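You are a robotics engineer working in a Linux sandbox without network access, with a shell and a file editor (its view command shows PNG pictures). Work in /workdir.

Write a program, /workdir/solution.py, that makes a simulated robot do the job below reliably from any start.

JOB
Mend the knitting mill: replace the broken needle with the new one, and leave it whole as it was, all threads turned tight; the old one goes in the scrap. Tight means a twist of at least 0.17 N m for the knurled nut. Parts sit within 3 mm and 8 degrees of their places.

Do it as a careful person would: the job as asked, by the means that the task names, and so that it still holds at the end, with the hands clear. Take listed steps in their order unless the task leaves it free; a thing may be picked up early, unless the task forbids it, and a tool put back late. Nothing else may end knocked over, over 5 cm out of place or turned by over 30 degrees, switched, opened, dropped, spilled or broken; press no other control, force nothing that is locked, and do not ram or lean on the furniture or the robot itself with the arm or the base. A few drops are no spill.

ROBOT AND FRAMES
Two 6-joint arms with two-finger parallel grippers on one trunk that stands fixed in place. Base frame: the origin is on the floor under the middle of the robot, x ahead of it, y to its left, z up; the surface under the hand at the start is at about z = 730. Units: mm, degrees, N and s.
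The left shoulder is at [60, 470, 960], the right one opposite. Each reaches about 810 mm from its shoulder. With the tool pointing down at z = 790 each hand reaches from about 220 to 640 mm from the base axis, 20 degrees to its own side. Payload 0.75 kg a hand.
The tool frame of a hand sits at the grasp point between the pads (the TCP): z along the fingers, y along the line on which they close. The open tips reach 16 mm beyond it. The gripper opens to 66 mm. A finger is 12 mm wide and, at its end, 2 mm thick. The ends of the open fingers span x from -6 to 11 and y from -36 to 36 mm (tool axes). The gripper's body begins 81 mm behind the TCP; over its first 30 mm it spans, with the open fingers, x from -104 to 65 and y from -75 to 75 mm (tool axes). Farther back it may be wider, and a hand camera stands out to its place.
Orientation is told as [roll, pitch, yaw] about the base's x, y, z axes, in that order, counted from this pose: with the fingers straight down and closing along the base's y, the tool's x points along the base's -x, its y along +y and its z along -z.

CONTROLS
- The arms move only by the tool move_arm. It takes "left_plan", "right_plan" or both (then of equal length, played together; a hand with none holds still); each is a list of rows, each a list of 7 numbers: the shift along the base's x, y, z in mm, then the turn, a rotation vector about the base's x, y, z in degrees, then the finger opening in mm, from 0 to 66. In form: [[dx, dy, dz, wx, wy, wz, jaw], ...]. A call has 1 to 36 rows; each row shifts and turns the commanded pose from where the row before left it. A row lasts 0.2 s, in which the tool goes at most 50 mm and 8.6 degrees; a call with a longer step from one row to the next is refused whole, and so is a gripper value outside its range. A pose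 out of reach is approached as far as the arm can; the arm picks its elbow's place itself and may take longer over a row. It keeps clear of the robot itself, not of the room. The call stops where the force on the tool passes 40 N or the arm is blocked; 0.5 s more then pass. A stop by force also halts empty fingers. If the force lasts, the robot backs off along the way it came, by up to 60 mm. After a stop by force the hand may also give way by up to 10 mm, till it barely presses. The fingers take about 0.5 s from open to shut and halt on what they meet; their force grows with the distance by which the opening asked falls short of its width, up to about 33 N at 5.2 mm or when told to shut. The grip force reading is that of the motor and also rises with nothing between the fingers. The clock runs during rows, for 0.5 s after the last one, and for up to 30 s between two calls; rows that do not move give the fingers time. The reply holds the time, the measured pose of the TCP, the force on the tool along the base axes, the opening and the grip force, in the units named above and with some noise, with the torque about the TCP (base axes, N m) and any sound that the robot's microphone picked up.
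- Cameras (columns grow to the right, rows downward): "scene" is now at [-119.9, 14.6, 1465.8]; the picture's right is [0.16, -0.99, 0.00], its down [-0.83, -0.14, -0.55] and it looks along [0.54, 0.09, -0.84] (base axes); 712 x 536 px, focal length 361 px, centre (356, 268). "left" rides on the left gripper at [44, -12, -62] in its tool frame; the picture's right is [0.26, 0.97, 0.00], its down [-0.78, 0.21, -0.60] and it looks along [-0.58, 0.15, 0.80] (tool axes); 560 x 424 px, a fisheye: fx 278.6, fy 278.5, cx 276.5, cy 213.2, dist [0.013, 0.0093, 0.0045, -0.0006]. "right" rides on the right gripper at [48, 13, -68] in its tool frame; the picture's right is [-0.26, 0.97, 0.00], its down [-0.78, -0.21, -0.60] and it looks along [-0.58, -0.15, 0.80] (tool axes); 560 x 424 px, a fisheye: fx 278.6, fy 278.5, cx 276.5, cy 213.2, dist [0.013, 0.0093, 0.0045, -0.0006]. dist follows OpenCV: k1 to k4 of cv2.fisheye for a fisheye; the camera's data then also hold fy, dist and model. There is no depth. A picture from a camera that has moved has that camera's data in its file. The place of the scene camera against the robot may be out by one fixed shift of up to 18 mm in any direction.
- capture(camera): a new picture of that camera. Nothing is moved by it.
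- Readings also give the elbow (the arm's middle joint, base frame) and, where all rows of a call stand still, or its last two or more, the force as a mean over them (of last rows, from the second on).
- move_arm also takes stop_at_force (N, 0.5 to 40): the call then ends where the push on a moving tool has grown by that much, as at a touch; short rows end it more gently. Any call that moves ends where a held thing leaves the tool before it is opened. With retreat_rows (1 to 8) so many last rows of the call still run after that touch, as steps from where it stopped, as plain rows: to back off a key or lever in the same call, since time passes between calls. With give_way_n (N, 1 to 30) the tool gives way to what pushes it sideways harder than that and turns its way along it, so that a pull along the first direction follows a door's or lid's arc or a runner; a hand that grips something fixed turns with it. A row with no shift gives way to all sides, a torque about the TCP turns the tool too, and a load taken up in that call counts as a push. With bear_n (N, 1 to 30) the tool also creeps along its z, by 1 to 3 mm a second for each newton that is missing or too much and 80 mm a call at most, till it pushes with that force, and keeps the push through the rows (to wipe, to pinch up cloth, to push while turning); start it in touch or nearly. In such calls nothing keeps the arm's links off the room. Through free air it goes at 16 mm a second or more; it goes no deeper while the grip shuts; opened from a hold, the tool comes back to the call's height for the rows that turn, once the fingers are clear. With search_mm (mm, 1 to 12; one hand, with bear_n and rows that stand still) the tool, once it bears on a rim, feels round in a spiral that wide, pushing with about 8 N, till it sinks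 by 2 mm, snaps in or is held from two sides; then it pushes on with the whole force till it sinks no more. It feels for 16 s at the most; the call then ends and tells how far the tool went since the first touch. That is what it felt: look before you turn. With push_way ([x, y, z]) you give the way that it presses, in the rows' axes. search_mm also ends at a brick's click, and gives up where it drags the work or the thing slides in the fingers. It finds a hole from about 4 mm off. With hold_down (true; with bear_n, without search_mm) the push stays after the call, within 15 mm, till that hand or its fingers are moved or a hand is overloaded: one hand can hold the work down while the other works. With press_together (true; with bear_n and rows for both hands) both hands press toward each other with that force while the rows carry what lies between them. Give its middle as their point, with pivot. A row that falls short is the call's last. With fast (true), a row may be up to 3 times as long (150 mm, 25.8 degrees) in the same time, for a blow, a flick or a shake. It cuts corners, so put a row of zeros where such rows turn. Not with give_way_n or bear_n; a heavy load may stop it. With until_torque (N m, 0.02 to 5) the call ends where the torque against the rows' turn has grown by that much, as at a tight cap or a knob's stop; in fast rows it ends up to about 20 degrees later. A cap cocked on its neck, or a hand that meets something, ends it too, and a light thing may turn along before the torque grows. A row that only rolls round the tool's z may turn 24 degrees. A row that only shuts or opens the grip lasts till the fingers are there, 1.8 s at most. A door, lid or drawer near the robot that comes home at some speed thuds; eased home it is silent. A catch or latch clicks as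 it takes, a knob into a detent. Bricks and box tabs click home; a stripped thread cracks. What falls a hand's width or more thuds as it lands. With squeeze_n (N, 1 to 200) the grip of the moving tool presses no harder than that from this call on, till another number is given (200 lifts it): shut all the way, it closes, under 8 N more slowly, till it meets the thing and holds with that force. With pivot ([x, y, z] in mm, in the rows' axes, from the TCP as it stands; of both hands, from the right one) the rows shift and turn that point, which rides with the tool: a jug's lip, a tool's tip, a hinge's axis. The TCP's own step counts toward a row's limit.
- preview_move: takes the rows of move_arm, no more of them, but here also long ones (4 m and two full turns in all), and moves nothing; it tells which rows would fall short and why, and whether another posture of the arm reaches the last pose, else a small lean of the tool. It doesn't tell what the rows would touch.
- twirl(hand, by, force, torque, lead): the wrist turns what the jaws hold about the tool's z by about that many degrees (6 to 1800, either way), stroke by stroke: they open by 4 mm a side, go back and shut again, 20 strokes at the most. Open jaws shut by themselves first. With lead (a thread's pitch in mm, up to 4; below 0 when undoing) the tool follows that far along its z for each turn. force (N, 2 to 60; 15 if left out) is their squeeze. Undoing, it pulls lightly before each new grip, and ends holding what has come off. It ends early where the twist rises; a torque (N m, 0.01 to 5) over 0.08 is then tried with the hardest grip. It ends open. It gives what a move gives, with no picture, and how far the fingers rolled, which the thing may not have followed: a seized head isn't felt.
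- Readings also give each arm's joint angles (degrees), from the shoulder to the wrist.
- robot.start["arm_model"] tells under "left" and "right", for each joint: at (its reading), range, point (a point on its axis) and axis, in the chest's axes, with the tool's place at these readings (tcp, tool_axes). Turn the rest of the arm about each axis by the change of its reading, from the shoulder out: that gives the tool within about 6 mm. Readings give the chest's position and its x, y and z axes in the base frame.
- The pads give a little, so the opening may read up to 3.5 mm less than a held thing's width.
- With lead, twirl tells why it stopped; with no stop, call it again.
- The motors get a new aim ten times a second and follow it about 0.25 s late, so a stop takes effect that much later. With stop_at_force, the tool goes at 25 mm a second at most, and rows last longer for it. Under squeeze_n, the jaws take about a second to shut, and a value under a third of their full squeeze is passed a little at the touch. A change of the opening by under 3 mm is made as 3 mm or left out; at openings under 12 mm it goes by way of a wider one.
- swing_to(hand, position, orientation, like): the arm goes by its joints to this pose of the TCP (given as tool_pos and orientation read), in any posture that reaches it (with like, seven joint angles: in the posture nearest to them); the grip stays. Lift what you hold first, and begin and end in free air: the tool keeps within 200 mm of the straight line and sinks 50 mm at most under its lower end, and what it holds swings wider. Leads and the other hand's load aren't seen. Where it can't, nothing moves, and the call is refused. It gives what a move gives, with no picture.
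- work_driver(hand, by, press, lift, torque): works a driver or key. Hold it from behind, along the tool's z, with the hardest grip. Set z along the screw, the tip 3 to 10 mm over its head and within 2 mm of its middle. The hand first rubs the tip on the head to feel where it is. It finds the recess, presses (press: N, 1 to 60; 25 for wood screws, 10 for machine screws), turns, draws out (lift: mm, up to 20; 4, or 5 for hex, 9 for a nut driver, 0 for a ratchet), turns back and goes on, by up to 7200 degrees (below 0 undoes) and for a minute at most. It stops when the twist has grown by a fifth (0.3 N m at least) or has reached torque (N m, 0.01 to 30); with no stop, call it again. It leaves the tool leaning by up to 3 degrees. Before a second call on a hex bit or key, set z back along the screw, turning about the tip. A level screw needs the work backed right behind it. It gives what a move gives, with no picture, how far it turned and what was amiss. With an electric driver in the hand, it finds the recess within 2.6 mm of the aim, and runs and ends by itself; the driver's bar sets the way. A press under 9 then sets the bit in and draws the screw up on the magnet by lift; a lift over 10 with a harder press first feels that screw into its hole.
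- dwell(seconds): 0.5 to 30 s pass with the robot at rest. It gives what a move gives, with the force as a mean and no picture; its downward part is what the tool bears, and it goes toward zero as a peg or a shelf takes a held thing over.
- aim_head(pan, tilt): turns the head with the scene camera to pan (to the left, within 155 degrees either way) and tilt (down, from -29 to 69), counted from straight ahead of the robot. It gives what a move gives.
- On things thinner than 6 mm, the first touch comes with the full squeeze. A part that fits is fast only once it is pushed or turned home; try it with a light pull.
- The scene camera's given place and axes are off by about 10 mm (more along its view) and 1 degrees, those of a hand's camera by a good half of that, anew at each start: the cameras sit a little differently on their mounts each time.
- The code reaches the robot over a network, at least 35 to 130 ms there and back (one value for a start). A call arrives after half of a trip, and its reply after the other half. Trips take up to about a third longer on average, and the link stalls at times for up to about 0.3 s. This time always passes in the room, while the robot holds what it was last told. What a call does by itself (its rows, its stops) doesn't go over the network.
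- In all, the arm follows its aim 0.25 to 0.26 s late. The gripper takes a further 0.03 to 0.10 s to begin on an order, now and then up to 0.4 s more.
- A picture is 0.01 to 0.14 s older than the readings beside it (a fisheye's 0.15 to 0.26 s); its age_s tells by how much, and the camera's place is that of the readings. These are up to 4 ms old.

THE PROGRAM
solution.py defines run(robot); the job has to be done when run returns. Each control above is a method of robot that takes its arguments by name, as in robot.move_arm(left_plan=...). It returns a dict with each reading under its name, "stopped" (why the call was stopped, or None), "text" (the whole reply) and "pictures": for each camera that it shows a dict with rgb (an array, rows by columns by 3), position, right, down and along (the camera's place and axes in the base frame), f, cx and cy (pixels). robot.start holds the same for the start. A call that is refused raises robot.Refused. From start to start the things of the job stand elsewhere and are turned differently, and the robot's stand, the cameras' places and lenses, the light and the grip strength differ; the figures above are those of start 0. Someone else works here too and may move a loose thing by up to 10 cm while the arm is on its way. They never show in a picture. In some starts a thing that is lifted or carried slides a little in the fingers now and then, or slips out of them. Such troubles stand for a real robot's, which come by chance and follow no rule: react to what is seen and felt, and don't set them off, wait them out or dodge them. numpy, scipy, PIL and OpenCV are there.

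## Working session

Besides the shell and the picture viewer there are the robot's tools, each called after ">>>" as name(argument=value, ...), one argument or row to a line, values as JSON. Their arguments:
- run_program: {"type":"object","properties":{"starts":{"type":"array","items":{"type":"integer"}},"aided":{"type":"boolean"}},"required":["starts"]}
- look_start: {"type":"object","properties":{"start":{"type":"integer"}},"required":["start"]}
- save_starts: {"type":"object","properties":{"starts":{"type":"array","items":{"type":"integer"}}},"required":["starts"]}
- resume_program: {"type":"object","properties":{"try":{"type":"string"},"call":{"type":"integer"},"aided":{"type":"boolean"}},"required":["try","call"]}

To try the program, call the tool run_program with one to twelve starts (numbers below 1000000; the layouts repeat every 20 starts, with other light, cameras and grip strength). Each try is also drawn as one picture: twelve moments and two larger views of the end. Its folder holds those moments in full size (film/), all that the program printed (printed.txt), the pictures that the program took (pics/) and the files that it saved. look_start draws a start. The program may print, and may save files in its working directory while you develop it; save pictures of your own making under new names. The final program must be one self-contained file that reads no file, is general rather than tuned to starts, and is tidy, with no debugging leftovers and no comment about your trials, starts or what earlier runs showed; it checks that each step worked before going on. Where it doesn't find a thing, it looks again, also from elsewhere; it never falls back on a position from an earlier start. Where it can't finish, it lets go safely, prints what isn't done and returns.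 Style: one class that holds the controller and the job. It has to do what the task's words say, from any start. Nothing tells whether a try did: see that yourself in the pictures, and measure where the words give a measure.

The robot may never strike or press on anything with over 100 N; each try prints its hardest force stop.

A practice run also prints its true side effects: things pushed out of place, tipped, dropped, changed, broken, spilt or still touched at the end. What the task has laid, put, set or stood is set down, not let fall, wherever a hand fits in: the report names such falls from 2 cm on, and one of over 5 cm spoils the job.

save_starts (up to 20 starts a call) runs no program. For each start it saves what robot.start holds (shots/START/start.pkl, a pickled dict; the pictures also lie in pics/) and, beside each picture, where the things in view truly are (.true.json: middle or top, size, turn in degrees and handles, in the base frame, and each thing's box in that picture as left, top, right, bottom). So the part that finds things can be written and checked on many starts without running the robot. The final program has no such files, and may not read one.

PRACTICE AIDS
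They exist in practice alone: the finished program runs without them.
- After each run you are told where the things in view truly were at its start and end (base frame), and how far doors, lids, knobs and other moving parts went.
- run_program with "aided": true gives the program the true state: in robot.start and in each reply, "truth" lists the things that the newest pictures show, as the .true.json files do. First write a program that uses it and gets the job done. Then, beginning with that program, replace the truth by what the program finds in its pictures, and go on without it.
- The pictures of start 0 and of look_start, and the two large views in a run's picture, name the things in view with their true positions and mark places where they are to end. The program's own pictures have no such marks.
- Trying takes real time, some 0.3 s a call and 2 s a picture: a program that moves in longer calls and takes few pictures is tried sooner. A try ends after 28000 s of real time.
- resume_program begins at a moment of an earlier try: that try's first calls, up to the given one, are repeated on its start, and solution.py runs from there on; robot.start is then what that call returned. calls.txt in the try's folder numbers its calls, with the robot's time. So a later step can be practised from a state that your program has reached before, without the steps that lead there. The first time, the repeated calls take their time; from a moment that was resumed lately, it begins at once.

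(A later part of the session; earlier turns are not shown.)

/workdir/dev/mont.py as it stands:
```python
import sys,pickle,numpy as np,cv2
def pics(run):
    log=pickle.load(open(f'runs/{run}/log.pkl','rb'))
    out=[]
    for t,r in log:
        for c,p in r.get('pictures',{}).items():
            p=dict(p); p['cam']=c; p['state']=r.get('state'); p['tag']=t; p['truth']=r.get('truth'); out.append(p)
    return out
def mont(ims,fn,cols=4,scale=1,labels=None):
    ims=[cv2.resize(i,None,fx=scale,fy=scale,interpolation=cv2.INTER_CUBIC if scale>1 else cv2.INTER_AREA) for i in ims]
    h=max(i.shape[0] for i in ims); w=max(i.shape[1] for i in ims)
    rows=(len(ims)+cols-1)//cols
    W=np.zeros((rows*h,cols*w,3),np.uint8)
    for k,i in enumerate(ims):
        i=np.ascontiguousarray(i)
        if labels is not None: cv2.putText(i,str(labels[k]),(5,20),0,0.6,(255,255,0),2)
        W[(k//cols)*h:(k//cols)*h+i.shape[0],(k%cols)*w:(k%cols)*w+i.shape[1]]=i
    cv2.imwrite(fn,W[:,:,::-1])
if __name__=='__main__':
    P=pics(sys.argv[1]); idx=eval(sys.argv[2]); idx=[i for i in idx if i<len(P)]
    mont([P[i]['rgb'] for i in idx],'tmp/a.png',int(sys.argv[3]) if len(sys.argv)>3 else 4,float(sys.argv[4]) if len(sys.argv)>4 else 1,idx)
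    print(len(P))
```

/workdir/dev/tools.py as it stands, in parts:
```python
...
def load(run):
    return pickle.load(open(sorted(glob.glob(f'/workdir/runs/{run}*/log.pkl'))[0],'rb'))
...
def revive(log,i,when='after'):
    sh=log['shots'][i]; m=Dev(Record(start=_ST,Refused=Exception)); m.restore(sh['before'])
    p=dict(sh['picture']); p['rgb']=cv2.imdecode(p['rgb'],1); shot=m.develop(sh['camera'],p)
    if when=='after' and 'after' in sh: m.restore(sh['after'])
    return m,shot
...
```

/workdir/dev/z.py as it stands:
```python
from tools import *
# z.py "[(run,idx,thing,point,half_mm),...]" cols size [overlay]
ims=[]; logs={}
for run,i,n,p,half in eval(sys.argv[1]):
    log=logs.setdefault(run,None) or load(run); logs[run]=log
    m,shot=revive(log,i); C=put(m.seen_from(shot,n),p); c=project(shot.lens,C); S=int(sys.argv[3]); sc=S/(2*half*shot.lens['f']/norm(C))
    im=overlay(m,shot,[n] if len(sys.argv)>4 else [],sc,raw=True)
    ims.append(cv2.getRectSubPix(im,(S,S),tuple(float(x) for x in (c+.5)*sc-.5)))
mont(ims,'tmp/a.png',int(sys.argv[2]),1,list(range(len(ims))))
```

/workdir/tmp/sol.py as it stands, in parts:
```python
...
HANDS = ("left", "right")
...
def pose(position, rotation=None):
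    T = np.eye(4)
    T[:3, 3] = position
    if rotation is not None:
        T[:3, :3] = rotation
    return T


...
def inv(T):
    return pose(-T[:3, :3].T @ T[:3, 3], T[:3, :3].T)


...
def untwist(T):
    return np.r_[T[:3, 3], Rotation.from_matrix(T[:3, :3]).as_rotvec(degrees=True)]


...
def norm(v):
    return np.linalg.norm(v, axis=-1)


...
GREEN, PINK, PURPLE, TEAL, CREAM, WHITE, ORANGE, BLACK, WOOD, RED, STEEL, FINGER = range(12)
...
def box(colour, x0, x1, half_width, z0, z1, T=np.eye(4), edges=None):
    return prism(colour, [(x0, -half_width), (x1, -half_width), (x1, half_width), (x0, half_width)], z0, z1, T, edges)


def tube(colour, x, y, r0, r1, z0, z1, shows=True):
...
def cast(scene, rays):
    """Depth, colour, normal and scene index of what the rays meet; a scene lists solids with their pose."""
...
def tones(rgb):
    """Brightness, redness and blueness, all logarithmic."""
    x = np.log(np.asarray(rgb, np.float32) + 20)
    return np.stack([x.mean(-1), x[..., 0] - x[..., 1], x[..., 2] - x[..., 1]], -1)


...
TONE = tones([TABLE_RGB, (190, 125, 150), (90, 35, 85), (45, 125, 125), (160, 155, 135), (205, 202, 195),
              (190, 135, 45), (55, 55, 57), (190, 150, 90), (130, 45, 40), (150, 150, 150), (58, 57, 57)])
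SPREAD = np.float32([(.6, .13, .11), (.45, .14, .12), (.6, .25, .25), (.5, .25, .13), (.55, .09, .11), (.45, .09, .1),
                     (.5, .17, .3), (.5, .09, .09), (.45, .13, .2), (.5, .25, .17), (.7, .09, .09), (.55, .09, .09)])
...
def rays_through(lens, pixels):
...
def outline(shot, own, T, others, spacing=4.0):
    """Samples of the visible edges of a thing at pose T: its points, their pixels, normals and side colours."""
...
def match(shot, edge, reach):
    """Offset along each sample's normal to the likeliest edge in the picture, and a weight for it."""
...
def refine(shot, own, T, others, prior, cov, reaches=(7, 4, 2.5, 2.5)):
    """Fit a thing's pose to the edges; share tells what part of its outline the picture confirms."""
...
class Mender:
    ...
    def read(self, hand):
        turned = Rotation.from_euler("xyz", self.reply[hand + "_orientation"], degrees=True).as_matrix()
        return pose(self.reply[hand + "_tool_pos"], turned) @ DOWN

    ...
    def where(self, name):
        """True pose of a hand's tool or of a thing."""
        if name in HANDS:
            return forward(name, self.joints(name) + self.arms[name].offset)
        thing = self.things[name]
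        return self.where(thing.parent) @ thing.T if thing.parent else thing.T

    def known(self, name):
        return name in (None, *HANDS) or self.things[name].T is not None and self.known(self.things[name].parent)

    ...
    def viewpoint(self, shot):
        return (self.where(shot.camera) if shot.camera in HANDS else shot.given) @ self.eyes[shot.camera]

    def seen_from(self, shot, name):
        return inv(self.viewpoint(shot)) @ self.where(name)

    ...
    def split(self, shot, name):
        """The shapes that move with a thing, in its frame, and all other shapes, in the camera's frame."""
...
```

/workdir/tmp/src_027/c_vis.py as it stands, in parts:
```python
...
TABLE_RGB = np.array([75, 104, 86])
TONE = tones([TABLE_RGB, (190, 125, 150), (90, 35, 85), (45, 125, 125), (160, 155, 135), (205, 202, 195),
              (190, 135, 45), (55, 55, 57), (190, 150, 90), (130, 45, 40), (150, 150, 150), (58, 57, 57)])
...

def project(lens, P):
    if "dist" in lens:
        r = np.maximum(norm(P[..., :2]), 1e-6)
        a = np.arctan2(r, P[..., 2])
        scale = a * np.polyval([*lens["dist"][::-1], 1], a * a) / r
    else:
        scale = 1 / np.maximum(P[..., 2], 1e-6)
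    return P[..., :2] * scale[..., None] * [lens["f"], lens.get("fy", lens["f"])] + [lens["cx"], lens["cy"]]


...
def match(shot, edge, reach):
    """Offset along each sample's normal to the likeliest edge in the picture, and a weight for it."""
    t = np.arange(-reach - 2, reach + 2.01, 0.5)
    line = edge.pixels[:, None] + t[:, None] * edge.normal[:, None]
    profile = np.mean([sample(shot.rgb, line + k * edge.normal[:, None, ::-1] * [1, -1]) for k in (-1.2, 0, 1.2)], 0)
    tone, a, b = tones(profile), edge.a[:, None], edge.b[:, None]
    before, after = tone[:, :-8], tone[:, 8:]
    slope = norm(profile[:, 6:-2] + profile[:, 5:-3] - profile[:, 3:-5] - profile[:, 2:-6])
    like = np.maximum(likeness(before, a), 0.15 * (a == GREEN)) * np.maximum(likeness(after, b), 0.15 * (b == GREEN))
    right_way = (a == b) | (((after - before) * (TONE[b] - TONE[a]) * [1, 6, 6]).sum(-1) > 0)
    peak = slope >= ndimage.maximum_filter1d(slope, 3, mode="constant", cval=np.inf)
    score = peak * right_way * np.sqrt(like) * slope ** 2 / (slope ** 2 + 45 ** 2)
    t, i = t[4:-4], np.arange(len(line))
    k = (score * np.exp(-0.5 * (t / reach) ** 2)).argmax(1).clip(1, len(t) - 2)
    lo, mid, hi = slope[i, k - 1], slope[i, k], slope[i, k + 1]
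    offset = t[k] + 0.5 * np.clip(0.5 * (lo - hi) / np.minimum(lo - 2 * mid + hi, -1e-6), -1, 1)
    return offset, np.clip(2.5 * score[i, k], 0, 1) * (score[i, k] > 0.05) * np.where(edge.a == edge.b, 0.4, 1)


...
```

```bash
cd /workdir && cat > dev/t31.py <<'E'
from tools import *
N="GREEN PINK PURPLE TEAL CREAM WHITE ORANGE BLACK WOOD RED STEEL FINGER".split()
out=[]
for run in ('028_start1','028_start2','028_start5','028_start8','022','027'):
    log=load(run)
    for i,sh in enumerate(log['shots']):
        if 'after' not in sh or not sh['fits'] or max(f[2] for f in sh['fits'])<0.38: continue
        if run=='028_start8' and i>14: break
        m,shot=revive(log,i); H,W=shot.rgb.shape[:2]; st=3
        px=np.stack(np.meshgrid(np.arange(0,W,st),np.arange(0,H,st)),-1).astype(float)
        rays=rays_through(shot.lens,px.reshape(-1,2)); sc=m.split(shot,None)[1]
        d,c,n,o=cast(sc,rays); c=c.reshape(px.shape[:2]); d=d.reshape(c.shape)
        eye=m.viewpoint(shot); R=rays@eye[:3,:3].T; t=(730-eye[2,3])/R[:,2]; P=(eye[:3,3]+t[:,None]*R).reshape(*c.shape,3)
        ok=(ndimage.maximum_filter(c,3)==ndimage.minimum_filter(c,3))&(norm(px-[W/2,H/2])<290)
        ok&=(c!=GREEN)|((t.reshape(c.shape)>0)&(P[...,0]>260)&(P[...,0]<540)&(abs(P[...,1])<350))
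        rgb=cv2.GaussianBlur(shot.rgb,(0,0),0.8)[::st,::st]
        for k in range(12):
            v=rgb[ok&(c==k)]
            if len(v)>3: out.append((run,sh['camera'],i,k,v[np.random.permutation(len(v))[:150]]))
pickle.dump(out,open('tmp/cols.pkl','wb'))
for k in range(12):
    print(N[k],TONE[k].round(2),SPREAD[k])
    for run in dict.fromkeys(o[0] for o in out):
        s=''
        for cam in ('left','right','scene'):
            v=[o[4] for o in out if o[0]==run and o[1]==cam and o[3]==k]
            if v:
                t=tones(np.concatenate(v)); q=np.percentile(t,[10,50,90],axis=0); s+=' | '+' '.join('%5.2f±%.2f'%(q[1,j],(q[2,j]-q[0,j])/2.56) for j in range(3))
            else: s+=' | '+' '*32
        print('  ',run[-6:].ljust(6),s)
E
time python dev/t31.py
```

```text
GREEN [ 4.68 -0.27 -0.16] [0.6  0.13 0.11]
   start1  |  4.61±0.15 -0.25±0.02 -0.16±0.01 |  4.67±0.18 -0.26±0.02 -0.16±0.01 |  4.66±0.16 -0.26±0.02 -0.15±0.01
   start2  |  4.63±0.15 -0.25±0.02 -0.15±0.01 |  4.68±0.17 -0.26±0.03 -0.15±0.01 |  4.67±0.12 -0.26±0.02 -0.15±0.01
   start5  |  4.64±0.13 -0.26±0.02 -0.16±0.01 |  4.67±0.17 -0.26±0.03 -0.15±0.01 |  4.66±0.14 -0.26±0.02 -0.16±0.01
   start8  |  4.62±0.17 -0.25±0.02 -0.16±0.01 |  4.62±0.13 -0.26±0.02 -0.16±0.01 |  4.69±0.15 -0.27±0.02 -0.16±0.01
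   022     |  4.67±0.14 -0.26±0.02 -0.15±0.01 |  4.69±0.16 -0.26±0.03 -0.15±0.01 |  4.69±0.13 -0.27±0.01 -0.16±0.01
   027     |  4.63±0.14 -0.26±0.02 -0.16±0.01 |  4.72±0.16 -0.27±0.02 -0.16±0.01 |                                 
PINK [5.15 0.37 0.16] [0.45 0.14 0.12]
   start1  |  5.23±0.22  0.24±0.04  0.07±0.02 |  5.05±0.23  0.25±0.02  0.06±0.02 |  5.30±0.06  0.29±0.01  0.09±0.01
   start2  |  5.06±0.26  0.24±0.03  0.06±0.01 |  5.16±0.20  0.24±0.03  0.07±0.02 |  5.24±0.16  0.26±0.02  0.08±0.01
   start5  |  5.24±0.17  0.23±0.04  0.07±0.01 |  5.16±0.23  0.24±0.03  0.07±0.02 |  5.34±0.10  0.28±0.01  0.09±0.01
   start8  |  5.25±0.20  0.24±0.06  0.06±0.02 |  5.26±0.12  0.23±0.01  0.07±0.01 |  5.42±0.07  0.30±0.01  0.09±0.01
   022     |  5.16±0.16  0.24±0.02  0.07±0.01 |  5.32±0.21  0.24±0.02  0.07±0.02 |  5.31±0.05  0.28±0.01  0.09±0.00
   027     |  5.25±0.18  0.25±0.03  0.07±0.01 |  4.92±0.10  0.24±0.03  0.06±0.01 |                                 
PURPLE [4.45 0.69 0.65] [0.6  0.25 0.25]
   start1  |  4.44±0.25  0.32±0.09  0.25±0.08 |  4.48±0.26  0.36±0.06  0.30±0.07 |  4.76±0.11  0.47±0.12  0.41±0.12
   start2  |  4.29±0.20  0.29±0.10  0.22±0.11 |  4.33±0.28  0.30±0.07  0.23±0.07 |  4.28±0.35  0.26±0.17  0.18±0.14
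   start5  |  4.42±0.10  0.26±0.09  0.19±0.08 |  4.47±0.28  0.37±0.07  0.30±0.08 |  4.39±0.32  0.39±0.10  0.32±0.10
   start8  |  4.29±0.10  0.31±0.04  0.23±0.04 |  4.47±0.06  0.24±0.02  0.18±0.02 |  4.79±0.23  0.42±0.11  0.35±0.11
   022     |  4.30±0.40  0.34±0.08  0.28±0.07 |  4.43±0.11  0.30±0.03  0.24±0.03 |  4.70±0.26  0.41±0.10  0.33±0.10
   027     |  4.36±0.35  0.35±0.07  0.27±0.07 |  4.85±0.21  0.37±0.05  0.32±0.05 |                                 
TEAL [ 4.71 -0.8   0.  ] [0.5  0.25 0.13]
   start1  |  4.76±0.38 -0.64±0.09 -0.06±0.01 |  4.79±0.12 -0.69±0.04 -0.06±0.01 |                                 
   start2  |  4.59±0.27 -0.60±0.13 -0.06±0.02 |  4.79±0.19 -0.65±0.07 -0.06±0.01 |  4.82±0.09 -0.71±0.05 -0.06±0.01
   start5  |  4.80±0.26 -0.60±0.06 -0.06±0.01 |  4.70±0.25 -0.67±0.08 -0.06±0.01 |                                 
   start8  |  4.94±0.27 -0.63±0.12 -0.06±0.02 |  4.62±0.25 -0.53±0.11 -0.06±0.02 |                                 
   022     |  4.69±0.23 -0.66±0.19 -0.06±0.04 |  4.92±0.13 -0.69±0.06 -0.06±0.01 |                                 
   027     |  4.75±0.30 -0.64±0.07 -0.05±0.01 |  4.67±0.03 -0.73±0.02 -0.08±0.00 |                                 
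CREAM [ 5.13  0.03 -0.12] [0.55 0.09 0.11]
   start1  |  4.85±0.48 -0.04±0.02 -0.16±0.04 |  4.84±0.64 -0.05±0.02 -0.15±0.03 |  5.15±0.25 -0.03±0.01 -0.14±0.01
   start2  |  4.82±0.56 -0.04±0.02 -0.14±0.02 |  4.78±0.61 -0.04±0.02 -0.15±0.03 |  5.16±0.35 -0.05±0.01 -0.15±0.02
   start5  |  4.89±0.45 -0.05±0.02 -0.15±0.03 |  4.85±0.60 -0.05±0.02 -0.15±0.03 |  5.14±0.32 -0.04±0.01 -0.14±0.01
   start8  |  4.72±0.64 -0.05±0.05 -0.16±0.03 |  4.95±0.68 -0.05±0.04 -0.15±0.03 |  5.22±0.23 -0.03±0.01 -0.15±0.01
   022     |  5.08±0.68 -0.05±0.04 -0.13±0.02 |  5.12±0.68 -0.06±0.04 -0.15±0.02 |  5.13±0.44 -0.04±0.01 -0.14±0.02
   027     |  4.84±0.62 -0.04±0.05 -0.15±0.03 |  5.17±0.44 -0.07±0.01 -0.14±0.03 |                                 
WHITE [ 5.4   0.01 -0.03] [0.45 0.09 0.1 ]
   start1  |  5.02±0.32 -0.04±0.04 -0.10±0.02 |  5.18±0.26 -0.07±0.03 -0.09±0.02 |                                 
   start2  |  5.13±0.24 -0.05±0.02 -0.08±0.01 |  5.02±0.33 -0.04±0.03 -0.09±0.02 |                                 
   start5  |  5.05±0.31 -0.03±0.04 -0.10±0.02 |  5.10±0.30 -0.05±0.03 -0.09±0.02 |                                 
   start8  |  5.10±0.36 -0.05±0.02 -0.10±0.02 |  5.19±0.28 -0.05±0.03 -0.08±0.02 |                                 
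   022     |  5.47±0.28 -0.07±0.03 -0.08±0.01 |  5.42±0.23 -0.06±0.03 -0.08±0.01 |                                 
   027     |  5.09±0.34 -0.03±0.03 -0.10±0.02 |  5.19±0.26 -0.08±0.01 -0.09±0.02 |                                 
ORANGE [ 4.85  0.3  -0.87] [0.5  0.17 0.3 ]
   start1  |  4.76±0.29  0.13±0.02 -0.62±0.09 |  4.77±0.15  0.13±0.01 -0.56±0.04 |                                 
   start2  |  4.55±0.39  0.11±0.01 -0.55±0.10 |  4.55±0.15  0.16±0.02 -0.55±0.07 |                                 
   start5  |  4.77±0.30  0.12±0.04 -0.55±0.08 |  4.50±0.18  0.15±0.02 -0.55±0.07 |                                 
   start8  |  4.40±0.13  0.14±0.01 -0.49±0.04 |  4.80±0.11  0.14±0.01 -0.58±0.04 |                                 
   022     |  4.29±0.26  0.16±0.02 -0.43±0.06 |  4.97±0.07  0.14±0.00 -0.65±0.03 |                                 
   027     |                                  |                                  |                                 
BLACK [4.33 0.   0.03] [0.5  0.09 0.09]
   start1  |  4.40±0.20 -0.07±0.01 -0.03±0.01 |  4.34±0.19 -0.07±0.03 -0.04±0.01 |                                 
   start2  |  4.22±0.19 -0.06±0.03 -0.02±0.01 |  4.39±0.25 -0.07±0.02 -0.03±0.02 |                                 
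   start5  |  4.36±0.13 -0.07±0.02 -0.03±0.01 |  4.20±0.20 -0.06±0.03 -0.04±0.02 |  4.52±0.08 -0.06±0.01 -0.02±0.00
   start8  |  4.50±0.06 -0.07±0.01 -0.03±0.01 |  4.42±0.07 -0.08±0.02 -0.02±0.01 |                                 
   022     |  4.41±0.07 -0.07±0.02 -0.02±0.01 |  4.45±0.08 -0.07±0.02 -0.03±0.01 |                                 
   027     |  4.23±0.15 -0.06±0.04 -0.03±0.02 |  4.50±0.28 -0.09±0.02 -0.03±0.01 |                                 
WOOD [ 5.06  0.21 -0.44] [0.45 0.13 0.2 ]
   start1  |  5.00±0.16  0.09±0.02 -0.35±0.02 |  4.98±0.18  0.09±0.02 -0.36±0.02 |  5.05±0.13  0.11±0.01 -0.36±0.02
   start2  |  5.00±0.22  0.08±0.02 -0.35±0.02 |  4.97±0.16  0.09±0.02 -0.36±0.02 |  5.03±0.08  0.10±0.01 -0.36±0.01
   start5  |  5.02±0.22  0.08±0.02 -0.35±0.03 |  4.98±0.26  0.10±0.02 -0.36±0.02 |  5.07±0.10  0.11±0.01 -0.36±0.02
   start8  |  5.00±0.28  0.09±0.02 -0.35±0.03 |  5.03±0.17  0.08±0.01 -0.35±0.02 |  5.11±0.10  0.13±0.01 -0.36±0.02
   022     |  4.98±0.32  0.08±0.02 -0.35±0.02 |  4.97±0.18  0.08±0.02 -0.35±0.02 |  5.05±0.13  0.11±0.01 -0.36±0.02
   027     |  4.82±0.23  0.11±0.02 -0.36±0.03 |  5.05±0.17  0.08±0.02 -0.35±0.02 |                                 
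RED [ 4.43  0.84 -0.08] [0.5  0.25 0.17]
   start1  |  4.49±0.18  0.54±0.09 -0.14±0.03 |  4.43±0.14  0.58±0.06 -0.15±0.03 |  4.43±0.11  0.59±0.10 -0.15±0.10
   start2  |  4.46±0.21  0.62±0.10 -0.14±0.02 |  4.43±0.15  0.61±0.14 -0.15±0.05 |  4.45±0.10  0.59±0.10 -0.14±0.05
   start5  |  4.53±0.16  0.56±0.09 -0.13±0.02 |  4.41±0.20  0.61±0.07 -0.15±0.03 |  4.51±0.11  0.60±0.06 -0.14±0.02
   start8  |  4.49±0.13  0.59±0.08 -0.13±0.01 |  4.47±0.17  0.56±0.08 -0.12±0.02 |  4.50±0.09  0.67±0.03 -0.14±0.02
   022     |  4.51±0.18  0.60±0.09 -0.13±0.02 |  4.53±0.11  0.63±0.06 -0.14±0.01 |  4.55±0.07  0.65±0.04 -0.14±0.01
   027     |  4.45±0.16  0.56±0.10 -0.14±0.03 |  4.47±0.17  0.53±0.13 -0.13±0.06 |                                 
STEEL [5.14 0.   0.  ] [0.7  0.09 0.09]
   start1  |  5.23±0.20 -0.10±0.06 -0.05±0.04 |  5.28±0.34 -0.09±0.16 -0.01±0.12 |                                 
   start2  |  5.18±0.09 -0.08±0.01 -0.05±0.01 |  5.35±0.23 -0.07±0.03 -0.05±0.01 |                                 
   start5  |  5.04±0.28 -0.07±0.09 -0.06±0.06 |  5.40±0.43 -0.10±0.14 -0.02±0.10 |                                 
   start8  |                                  |                                  |                                 
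   022     |                                  |                                  |                                 
   027     |  5.13±0.05 -0.03±0.03 -0.06±0.01 |  5.53±0.37 -0.10±0.12 -0.04±0.09 |                                 
FINGER [4.35 0.01 0.  ] [0.55 0.09 0.09]
   start1  |  4.21±0.27 -0.05±0.03 -0.07±0.02 |  4.07±0.22 -0.04±0.03 -0.07±0.02 |  4.24±0.24 -0.05±0.02 -0.05±0.02
   start2  |  4.11±0.27 -0.05±0.02 -0.05±0.02 |  4.13±0.30 -0.05±0.03 -0.05±0.02 |  4.21±0.27 -0.06±0.02 -0.04±0.02
   start5  |  4.15±0.28 -0.05±0.03 -0.06±0.02 |  4.09±0.26 -0.05±0.03 -0.07±0.03 |  4.25±0.28 -0.05±0.01 -0.05±0.02
   start8  |  4.14±0.22 -0.05±0.01 -0.07±0.02 |  4.09±0.32 -0.06±0.03 -0.06±0.02 |  4.27±0.47 -0.05±0.02 -0.04±0.02
   022     |  4.16±0.26 -0.05±0.02 -0.05±0.02 |  4.15±0.26 -0.06±0.03 -0.05±0.02 |  4.20±0.55 -0.05±0.01 -0.05±0.02
   027     |  4.14±0.24 -0.05±0.02 -0.06±0.02 |  4.12±0.28 -0.07±0.02 -0.05±0.02 |                                 
real	0m27.021s
user	0m26.940s
sys	0m0.264s
```

```bash
cd /workdir && cat > dev/t32.py <<'E'
# build a cached test set of (shot, own, others, T, cov)
from tools import *
cases=[]
for run in ('028_start1','028_start2','028_start5','028_start8','022','027'):
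    log=load(run); seen=set()
    for i,sh in enumerate(log['shots']):
        if 'after' not in sh or not sh['fits']: continue
        if run=='028_start8' and i>12 or run=='028_start2' and i>75 or run=='028_start5' and i>68 or run=='028_start1' and i>51: break
        for name in dict.fromkeys(f[0] for f in sh['fits']):
            m,shot=revive(log,i)
            if not m.known(name): continue
            f=max([f for f in sh['fits'] if f[0]==name],key=lambda f:f[2])
            own,others=m.split(shot,name)
            key=(name,sh['camera'],tuple((f[1][:3,3]/6).round()))
            if key in seen: continue
            seen.add(key)
            cases.append(dict(run=run,i=i,name=name,rgb=np.float16(shot.rgb),lens={k:v for k,v in shot.lens.items() if k!='rgb'},own=own,others=others,T=m.seen_from(shot,name),share=f[2],parent=m.things[name].parent if name in m.things else None,up=inv(m.viewpoint(shot))[:3,:3],gain=m.gains[shot.camera]))
pickle.dump(cases,open('tmp/cases.pkl','wb')); print(len(cases))
E
time python dev/t32.py
cat > dev/t33.py <<'E'
from tools import *
import sol
def evaluate(verbose=False,step=1):
    cases=pickle.load(open('tmp/cases.pkl','rb'))[::step]; rng=np.random.default_rng(1); res={}
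    cov=np.diag([1,1,1,.7,.7,.7])**2
    for c in cases:
        shot=Record(lens=c['lens'],rgb=np.float32(c['rgb']),likeness=None,maps={})
        f=sol.refine(shot,c['own'],c['T'],c['others'],c['T'],cov,(4,2.5))
        a=rng.uniform(0,6.28); d=c['up']@[np.cos(a),np.sin(a),0]*(9 if 'nut' not in c['name'] else 25)*(1+(c['lens']['f']>300))
        T=pose(d)@c['T']; g=sol.refine(shot,c['own'],T,c['others'],T,cov,(4,2.5))
        k=c['name'].split()[-1] if c['name'] not in HANDS else 'hand'
        res.setdefault(k,[]).append((f.share,f.score,g.share,g.score,norm(untwist(inv(c['T'])@f.T)[:3]),c['run'][-6:],c['i']))
    for k,v in res.items():
        a=np.array([x[:5] for x in v]); lo=sorted(v)[:3]
        print(k.ljust(7),len(v),'pos share',np.percentile(a[:,0],[0,10,50]),'score',np.percentile(a[:,1],[0,10,50]),'neg share',np.percentile(a[:,2],[50,90,100]),'score',np.percentile(a[:,3],[50,90,100]),'shift %.2f'%np.median(a[:,4]),[x[5:] for x in lo] if verbose else '')
if __name__=='__main__': evaluate(True)
E
time python dev/t33.py
```

```text
243
hand    11 pos share [0.8  0.84 0.93] score [0.59 0.59 0.62] neg share [0.07 0.27 0.29] score [0.   0.15 0.15] shift 0.02 [('start5', 0), ('022', 1), ('start2', 0)]
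mill    143 pos share [0.34 0.51 0.69] score [0.23 0.34 0.53] neg share [0.08 0.13 0.74] score [0.03 0.11 0.75] shift 0.26 [('start2', 74), ('start8', 9), ('start5', 67)]
tray    12 pos share [0.53 0.61 0.78] score [0.38 0.75 0.84] neg share [0.15 0.35 0.41] score [0.16 0.58 0.65] shift 0.21 [('022', 2), ('start1', 49), ('start5', 64)]
stand   16 pos share [0.61 0.65 0.84] score [0.73 0.78 0.92] neg share [0.15 0.34 0.39] score [0.15 0.41 0.46] shift 0.20 [('022', 2), ('start5', 64), ('start5', 2)]
guide   10 pos share [0.03 0.45 0.69] score [0.03 0.47 0.6 ] neg share [0.03 0.17 0.33] score [0.04 0.13 0.39] shift 0.14 [('022', 11), ('start5', 10), ('start5', 12)]
nut     25 pos share [0.29 0.55 0.77] score [0.27 0.41 0.62] neg share [0.   0.03 0.05] score [-0.01  0.    0.16] shift 0.22 [('start1', 48), ('start5', 22), ('start5', 35)]
ring    15 pos share [0.36 0.64 0.76] score [0.39 0.45 0.74] neg share [0.08 0.14 0.19] score [0.08 0.13 0.16] shift 0.08 [('start2', 35), ('027', 6), ('start2', 55)]
needle  11 pos share [0.39 0.44 0.66] score [0.27 0.28 0.37] neg share [0.05 0.15 0.2 ] score [-0.03  0.02  0.02] shift 0.27 [('start2', 46), ('start2', 40), ('027', 2)]
real	0m28.730s
user	0m27.746s
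sys	0m1.124s

real	0m39.533s
user	0m52.626s
sys	0m0.416s
```

```bash
cd /workdir && cp -r src tmp/src_028 && python - <<'E'
import re
s=open('src/c_vis.py').read()
a=s.index('TONE = tones('); b=s.index('def project')
new='''TONE = np.float32([(4.66, -.26, -.16), (5.2, .25, .07), (4.4, .33, .26), (4.75, -.62, -.06), (4.95, -.05, -.15),
                   (5.2, -.05, -.09), (4.7, .14, -.56), (4.35, -.07, -.03), (5, .09, -.35), (4.48, .59, -.14),
                   (5.2, -.08, -.05), (4.15, -.05, -.06)])
SPREAD = np.float32([(.6, .11, .08), (.6, .12, .07), (.55, .16, .14), (.55, .19, .08), (.7, .07, .07), (.5, .07, .07),
                     (.55, .09, .19), (.45, .07, .07), (.5, .08, .12), (.5, .2, .09), (.7, .08, .08), (.5, .07, .07)])


def likeness(tone, colour):
    return (1 + (((tone - TONE[colour]) / SPREAD[colour]) ** 2).sum(-1) / 6) ** -3


'''
s=s[:a]+new+s[b:]
open('src/c_vis.py','w').write(s)
E
python dev/t33.py
python - <<'E'
s=open('/workdir/src/c_vis.py').read()
s=s.replace("    score = peak * right_way * np.sqrt(like) * slope ** 2 / (slope ** 2 + 45 ** 2)\n","    faint = 6 + 0.22 * np.exp((before + after)[..., 0] / 2)\n    score = peak * right_way * np.sqrt(like) * slope ** 2 / (slope ** 2 + faint ** 2)\n")
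open('/workdir/src/c_vis.py','w').write(s)
E
python dev/t33.py
```

```text
hand    11 pos share [0.8  0.85 0.94] score [0.67 0.68 0.74] neg share [0.09 0.26 0.28] score [0.01 0.17 0.19] shift 0.02 [('start5', 0), ('022', 1), ('start2', 0)]
mill    143 pos share [0.51 0.66 0.8 ] score [0.37 0.54 0.72] neg share [0.12 0.18 0.77] score [0.03 0.13 0.73] shift 0.25 [('start2', 74), ('start5', 67), ('start5', 46)]
tray    12 pos share [0.6  0.61 0.8 ] score [0.49 0.81 0.87] neg share [0.21 0.35 0.42] score [0.15 0.57 0.68] shift 0.21 [('start5', 64), ('022', 2), ('start1', 49)]
stand   16 pos share [0.64 0.68 0.84] score [0.69 0.79 0.91] neg share [0.14 0.34 0.46] score [0.15 0.44 0.47] shift 0.22 [('022', 2), ('start5', 64), ('start5', 2)]
guide   10 pos share [0.05 0.53 0.84] score [0.02 0.48 0.67] neg share [0.05 0.2  0.37] score [0.04 0.16 0.46] shift 0.19 [('022', 11), ('start5', 10), ('start1', 10)]
nut     25 pos share [0.36 0.6  0.81] score [0.51 0.64 0.74] neg share [0.   0.02 0.06] score [-0.01  0.    0.17] shift 0.22 [('start5', 22), ('start1', 48), ('start5', 35)]
ring    15 pos share [0.42 0.69 0.76] score [0.34 0.63 0.81] neg share [0.11 0.17 0.22] score [0.09 0.13 0.21] shift 0.10 [('start2', 35), ('start2', 55), ('start2', 54)]
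needle  11 pos share [0.51 0.62 0.76] score [0.37 0.4  0.46] neg share [0.06 0.17 0.2 ] score [-0.04  0.02  0.03] shift 0.41 [('start2', 46), ('start2', 40), ('start5', 45)]
hand    11 pos share [0.82 0.9  0.96] score [0.67 0.68 0.74] neg share [0.18 0.27 0.29] score [0.01 0.17 0.19] shift 0.02 [('start5', 0), ('start2', 0), ('022', 1)]
mill    143 pos share [0.53 0.67 0.81] score [0.36 0.54 0.71] neg share [0.13 0.2  0.76] score [0.04 0.12 0.73] shift 0.26 [('start2', 74), ('start5', 67), ('start2', 53)]
tray    12 pos share [0.6  0.61 0.8 ] score [0.49 0.81 0.87] neg share [0.26 0.4  0.45] score [0.16 0.57 0.68] shift 0.22 [('start5', 64), ('022', 2), ('start1', 49)]
stand   16 pos share [0.64 0.68 0.84] score [0.69 0.79 0.91] neg share [0.14 0.35 0.46] score [0.15 0.44 0.47] shift 0.21 [('022', 2), ('start5', 64), ('start5', 2)]
guide   10 pos share [0.05 0.58 0.86] score [0.02 0.48 0.68] neg share [0.06 0.28 0.39] score [0.04 0.16 0.47] shift 0.28 [('022', 11), ('start5', 10), ('022', 10)]
nut     25 pos share [0.68 0.77 0.88] score [0.51 0.64 0.72] neg share [0.   0.04 0.09] score [-0.01  0.    0.17] shift 0.28 [('start5', 22), ('start5', 24), ('start1', 50)]
ring    15 pos share [0.43 0.7  0.77] score [0.34 0.63 0.81] neg share [0.12 0.17 0.22] score [0.09 0.13 0.2 ] shift 0.09 [('start2', 35), ('start2', 55), ('start2', 54)]
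needle  11 pos share [0.57 0.65 0.76] score [0.38 0.4  0.46] neg share [0.06 0.19 0.19] score [-0.04  0.02  0.03] shift 0.41 [('start2', 46), ('start2', 40), ('start5', 45)]
```

```bash
cd /workdir && python dev/g.py "[('028_start2',74,'mill'),('028_start2',35,'ring'),('028_start5',67,'mill'),('028_start5',46,'mill')]" 2 1.5
```

```text
028_start2 74 mill 0.62 [0.83 0.92 0.89] GREEN-PINK 74/94 GREEN-PURPLE 31/109 GREEN-WHITE 20/23 GREEN-BLACK 5/21 PINK-PURPLE 78/88 PINK-CREAM 37/42 PINK-WHITE 90/98 PINK-BLACK 25/31 PURPLE-CREAM 9/12 PURPLE-WHITE 5/6 CREAM-WHITE 51/159
028_start2 35 ring 0.36 [0.84 0.92 0.89] GREEN-PINK 70/230 PINK-FINGER 20/21
028_start5 67 mill 0.53 [1.19 1.37 1.4 ] GREEN-PINK 23/37 GREEN-PURPLE 5/57 GREEN-WHITE 28/32 GREEN-BLACK 3/16 PINK-PURPLE 40/49 PINK-CREAM 37/46 PINK-WHITE 90/109 PINK-BLACK 0/11 PURPLE-CREAM 12/14 CREAM-WHITE 93/260
028_start5 46 mill 0.54 [1.12 1.29 1.33] GREEN-PURPLE 137/160 GREEN-WHITE 9/23 PINK-PURPLE 5/8 PURPLE-CREAM 32/89 PURPLE-WHITE 35/71 CREAM-WHITE 110/261
```

View /workdir/tmp/a.png

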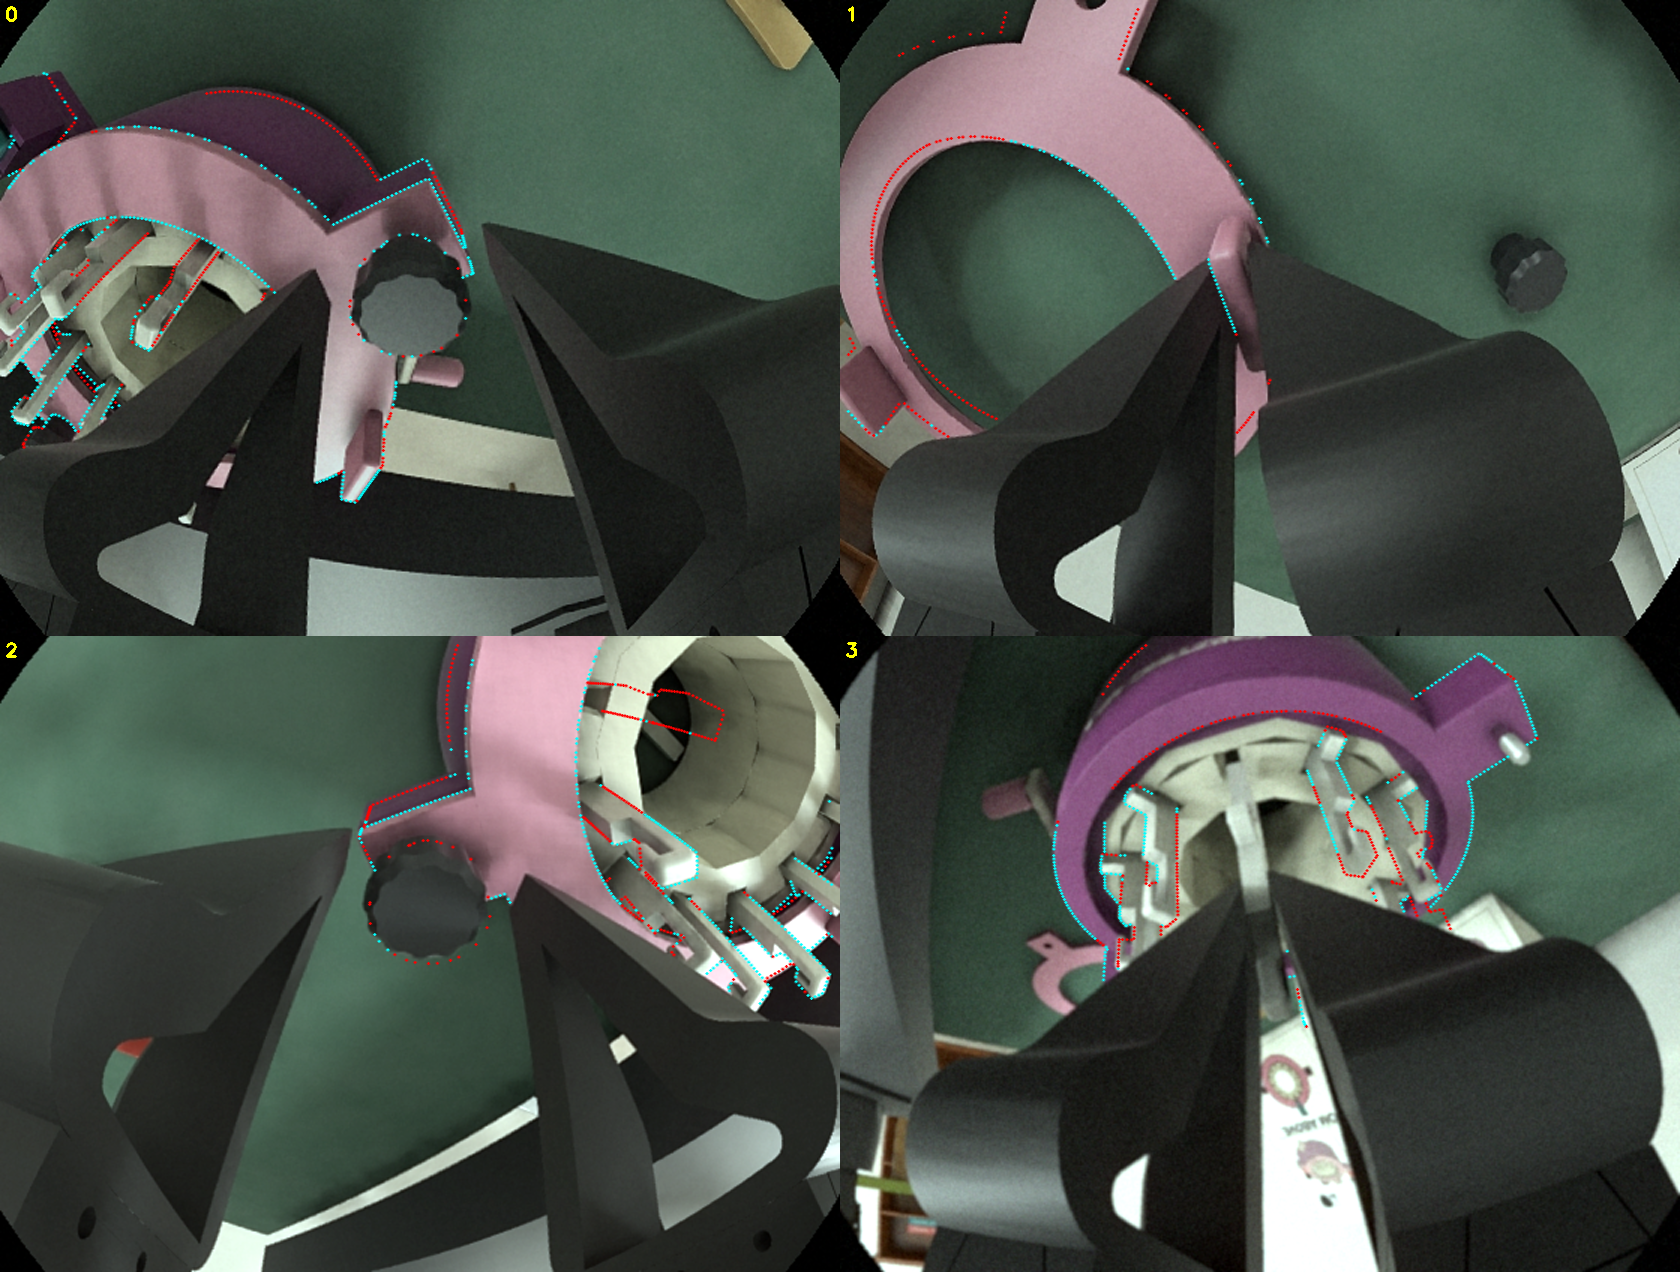

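```bash
cd /workdir && python dev/z.py "[('028_start1',3,'mill',(0,0,50),125),('028_start1',4,'mill',(0,0,50),125),('028_start5',4,'mill',(0,0,50),125),('028_start5',6,'mill',(0,0,50),125),('028_start8',9,'mill',(60,0,30),90),('028_start5',45,'mill',(0,0,50),125)]" 3 600 o
```

```text
(no output)
```

View /workdir/tmp/a.png

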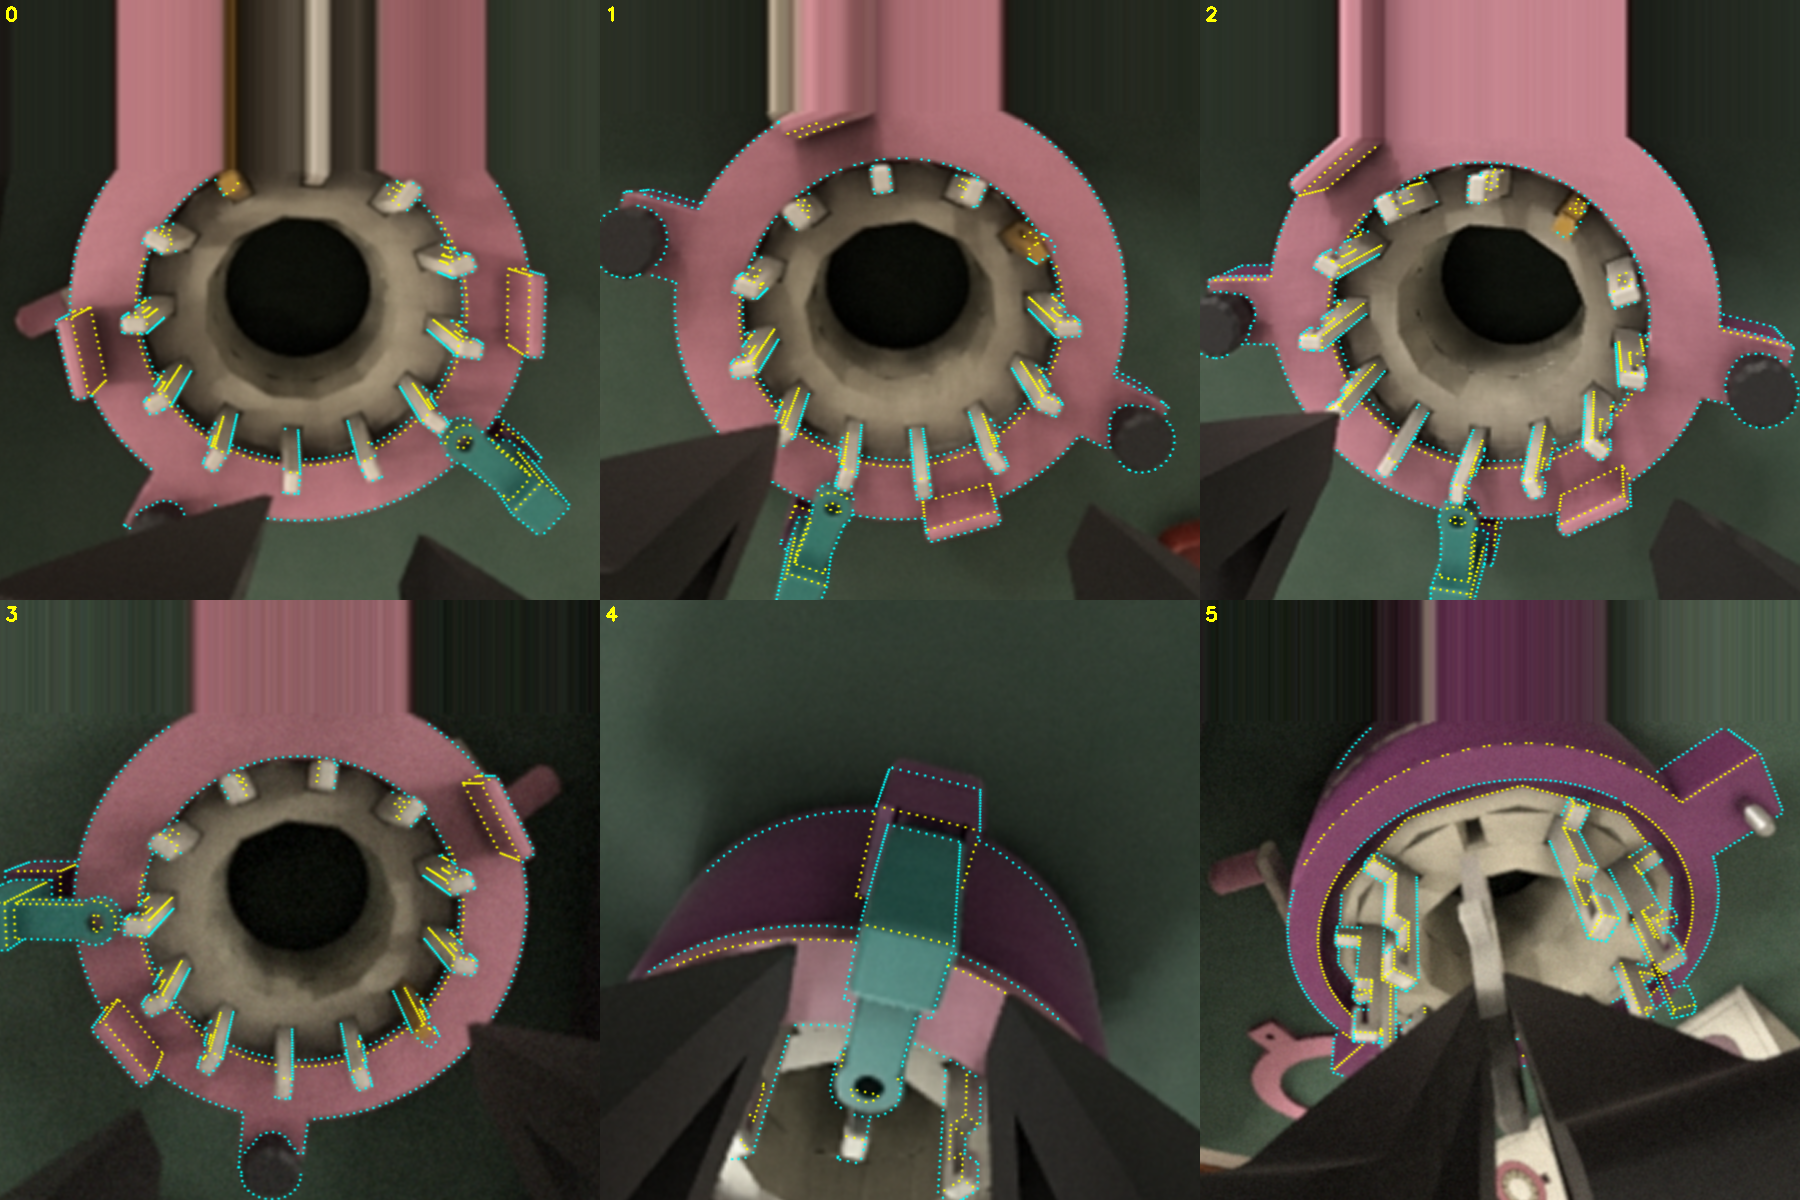

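```bash
cd /workdir && cat > dev/t34.py <<'E'
from tools import *
cases=[c for c in pickle.load(open('tmp/cases.pkl','rb')) if c['name']=='mill' and c['lens']['f']<300]
def test(sel,idx,solid):
    tot=0;g=0;offs=[]
    for c in cases:
        shot=Record(lens=c['lens'],rgb=np.float32(c['rgb']),likeness=None,maps={})
        sh=list(c['own'][0][0]); sh[idx]=solid; own=[(sh,c['own'][0][1])]+c['own'][1:]
        e=outline(shot,own,c['T'],c['others'],3.); k=sel(e.points)&(e.a!=e.b)
        if not k.any(): continue
        off,w=match(shot,e,4); sg=np.where(e.a==PURPLE,1,-1); tot+=k.sum(); g+=((w>.2)&(abs(off)<1.2))[k].sum(); offs+=list((off*sg)[k&(w>.2)])
    return tot,round(g/tot,2),np.percentile(offs,[25,50,75])
for z in (8,4,0): print('body',z,test(lambda P:(P[:,2]<9),0,tube(PURPLE,0,0,68,78.2,z,84)))
for r in (77,79.2): print('body r',r,test(lambda P:(P[:,2]<9),0,tube(PURPLE,0,0,68,r,0,84)))
for z in (60,58,56,54): print('socket',z,test(lambda P:(P[:,0]>85)&(abs(P[:,2]-z)<.1),2,box(PURPLE,87.2,109,10.8,z,84)))
E
python dev/t34.py
```

```text
body 8 (np.int64(1947), np.float64(0.06), array([1.88, 2.35, 2.83]))
body 4 (np.int64(1869), np.float64(0.3), array([0.95, 1.57, 2.19]))
body 0 (np.int64(1797), np.float64(0.52), array([-0.16,  0.83,  1.53]))
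body r 77 (np.int64(1865), np.float64(0.22), array([0.85, 1.97, 2.76]))
body r 79.2 (np.int64(1735), np.float64(0.57), array([-1.45, -0.53,  0.2 ]))
socket 60 (np.int64(422), np.float64(0.33), array([-1.24, -0.36,  1.32]))
socket 58 (np.int64(410), np.float64(0.27), array([-1.98, -0.27,  1.27]))
socket 56 (np.int64(397), np.float64(0.29), array([-0.49,  1.3 ,  2.89]))
socket 54 (np.int64(385), np.float64(0.3), array([-0.14,  1.22,  1.85]))
```

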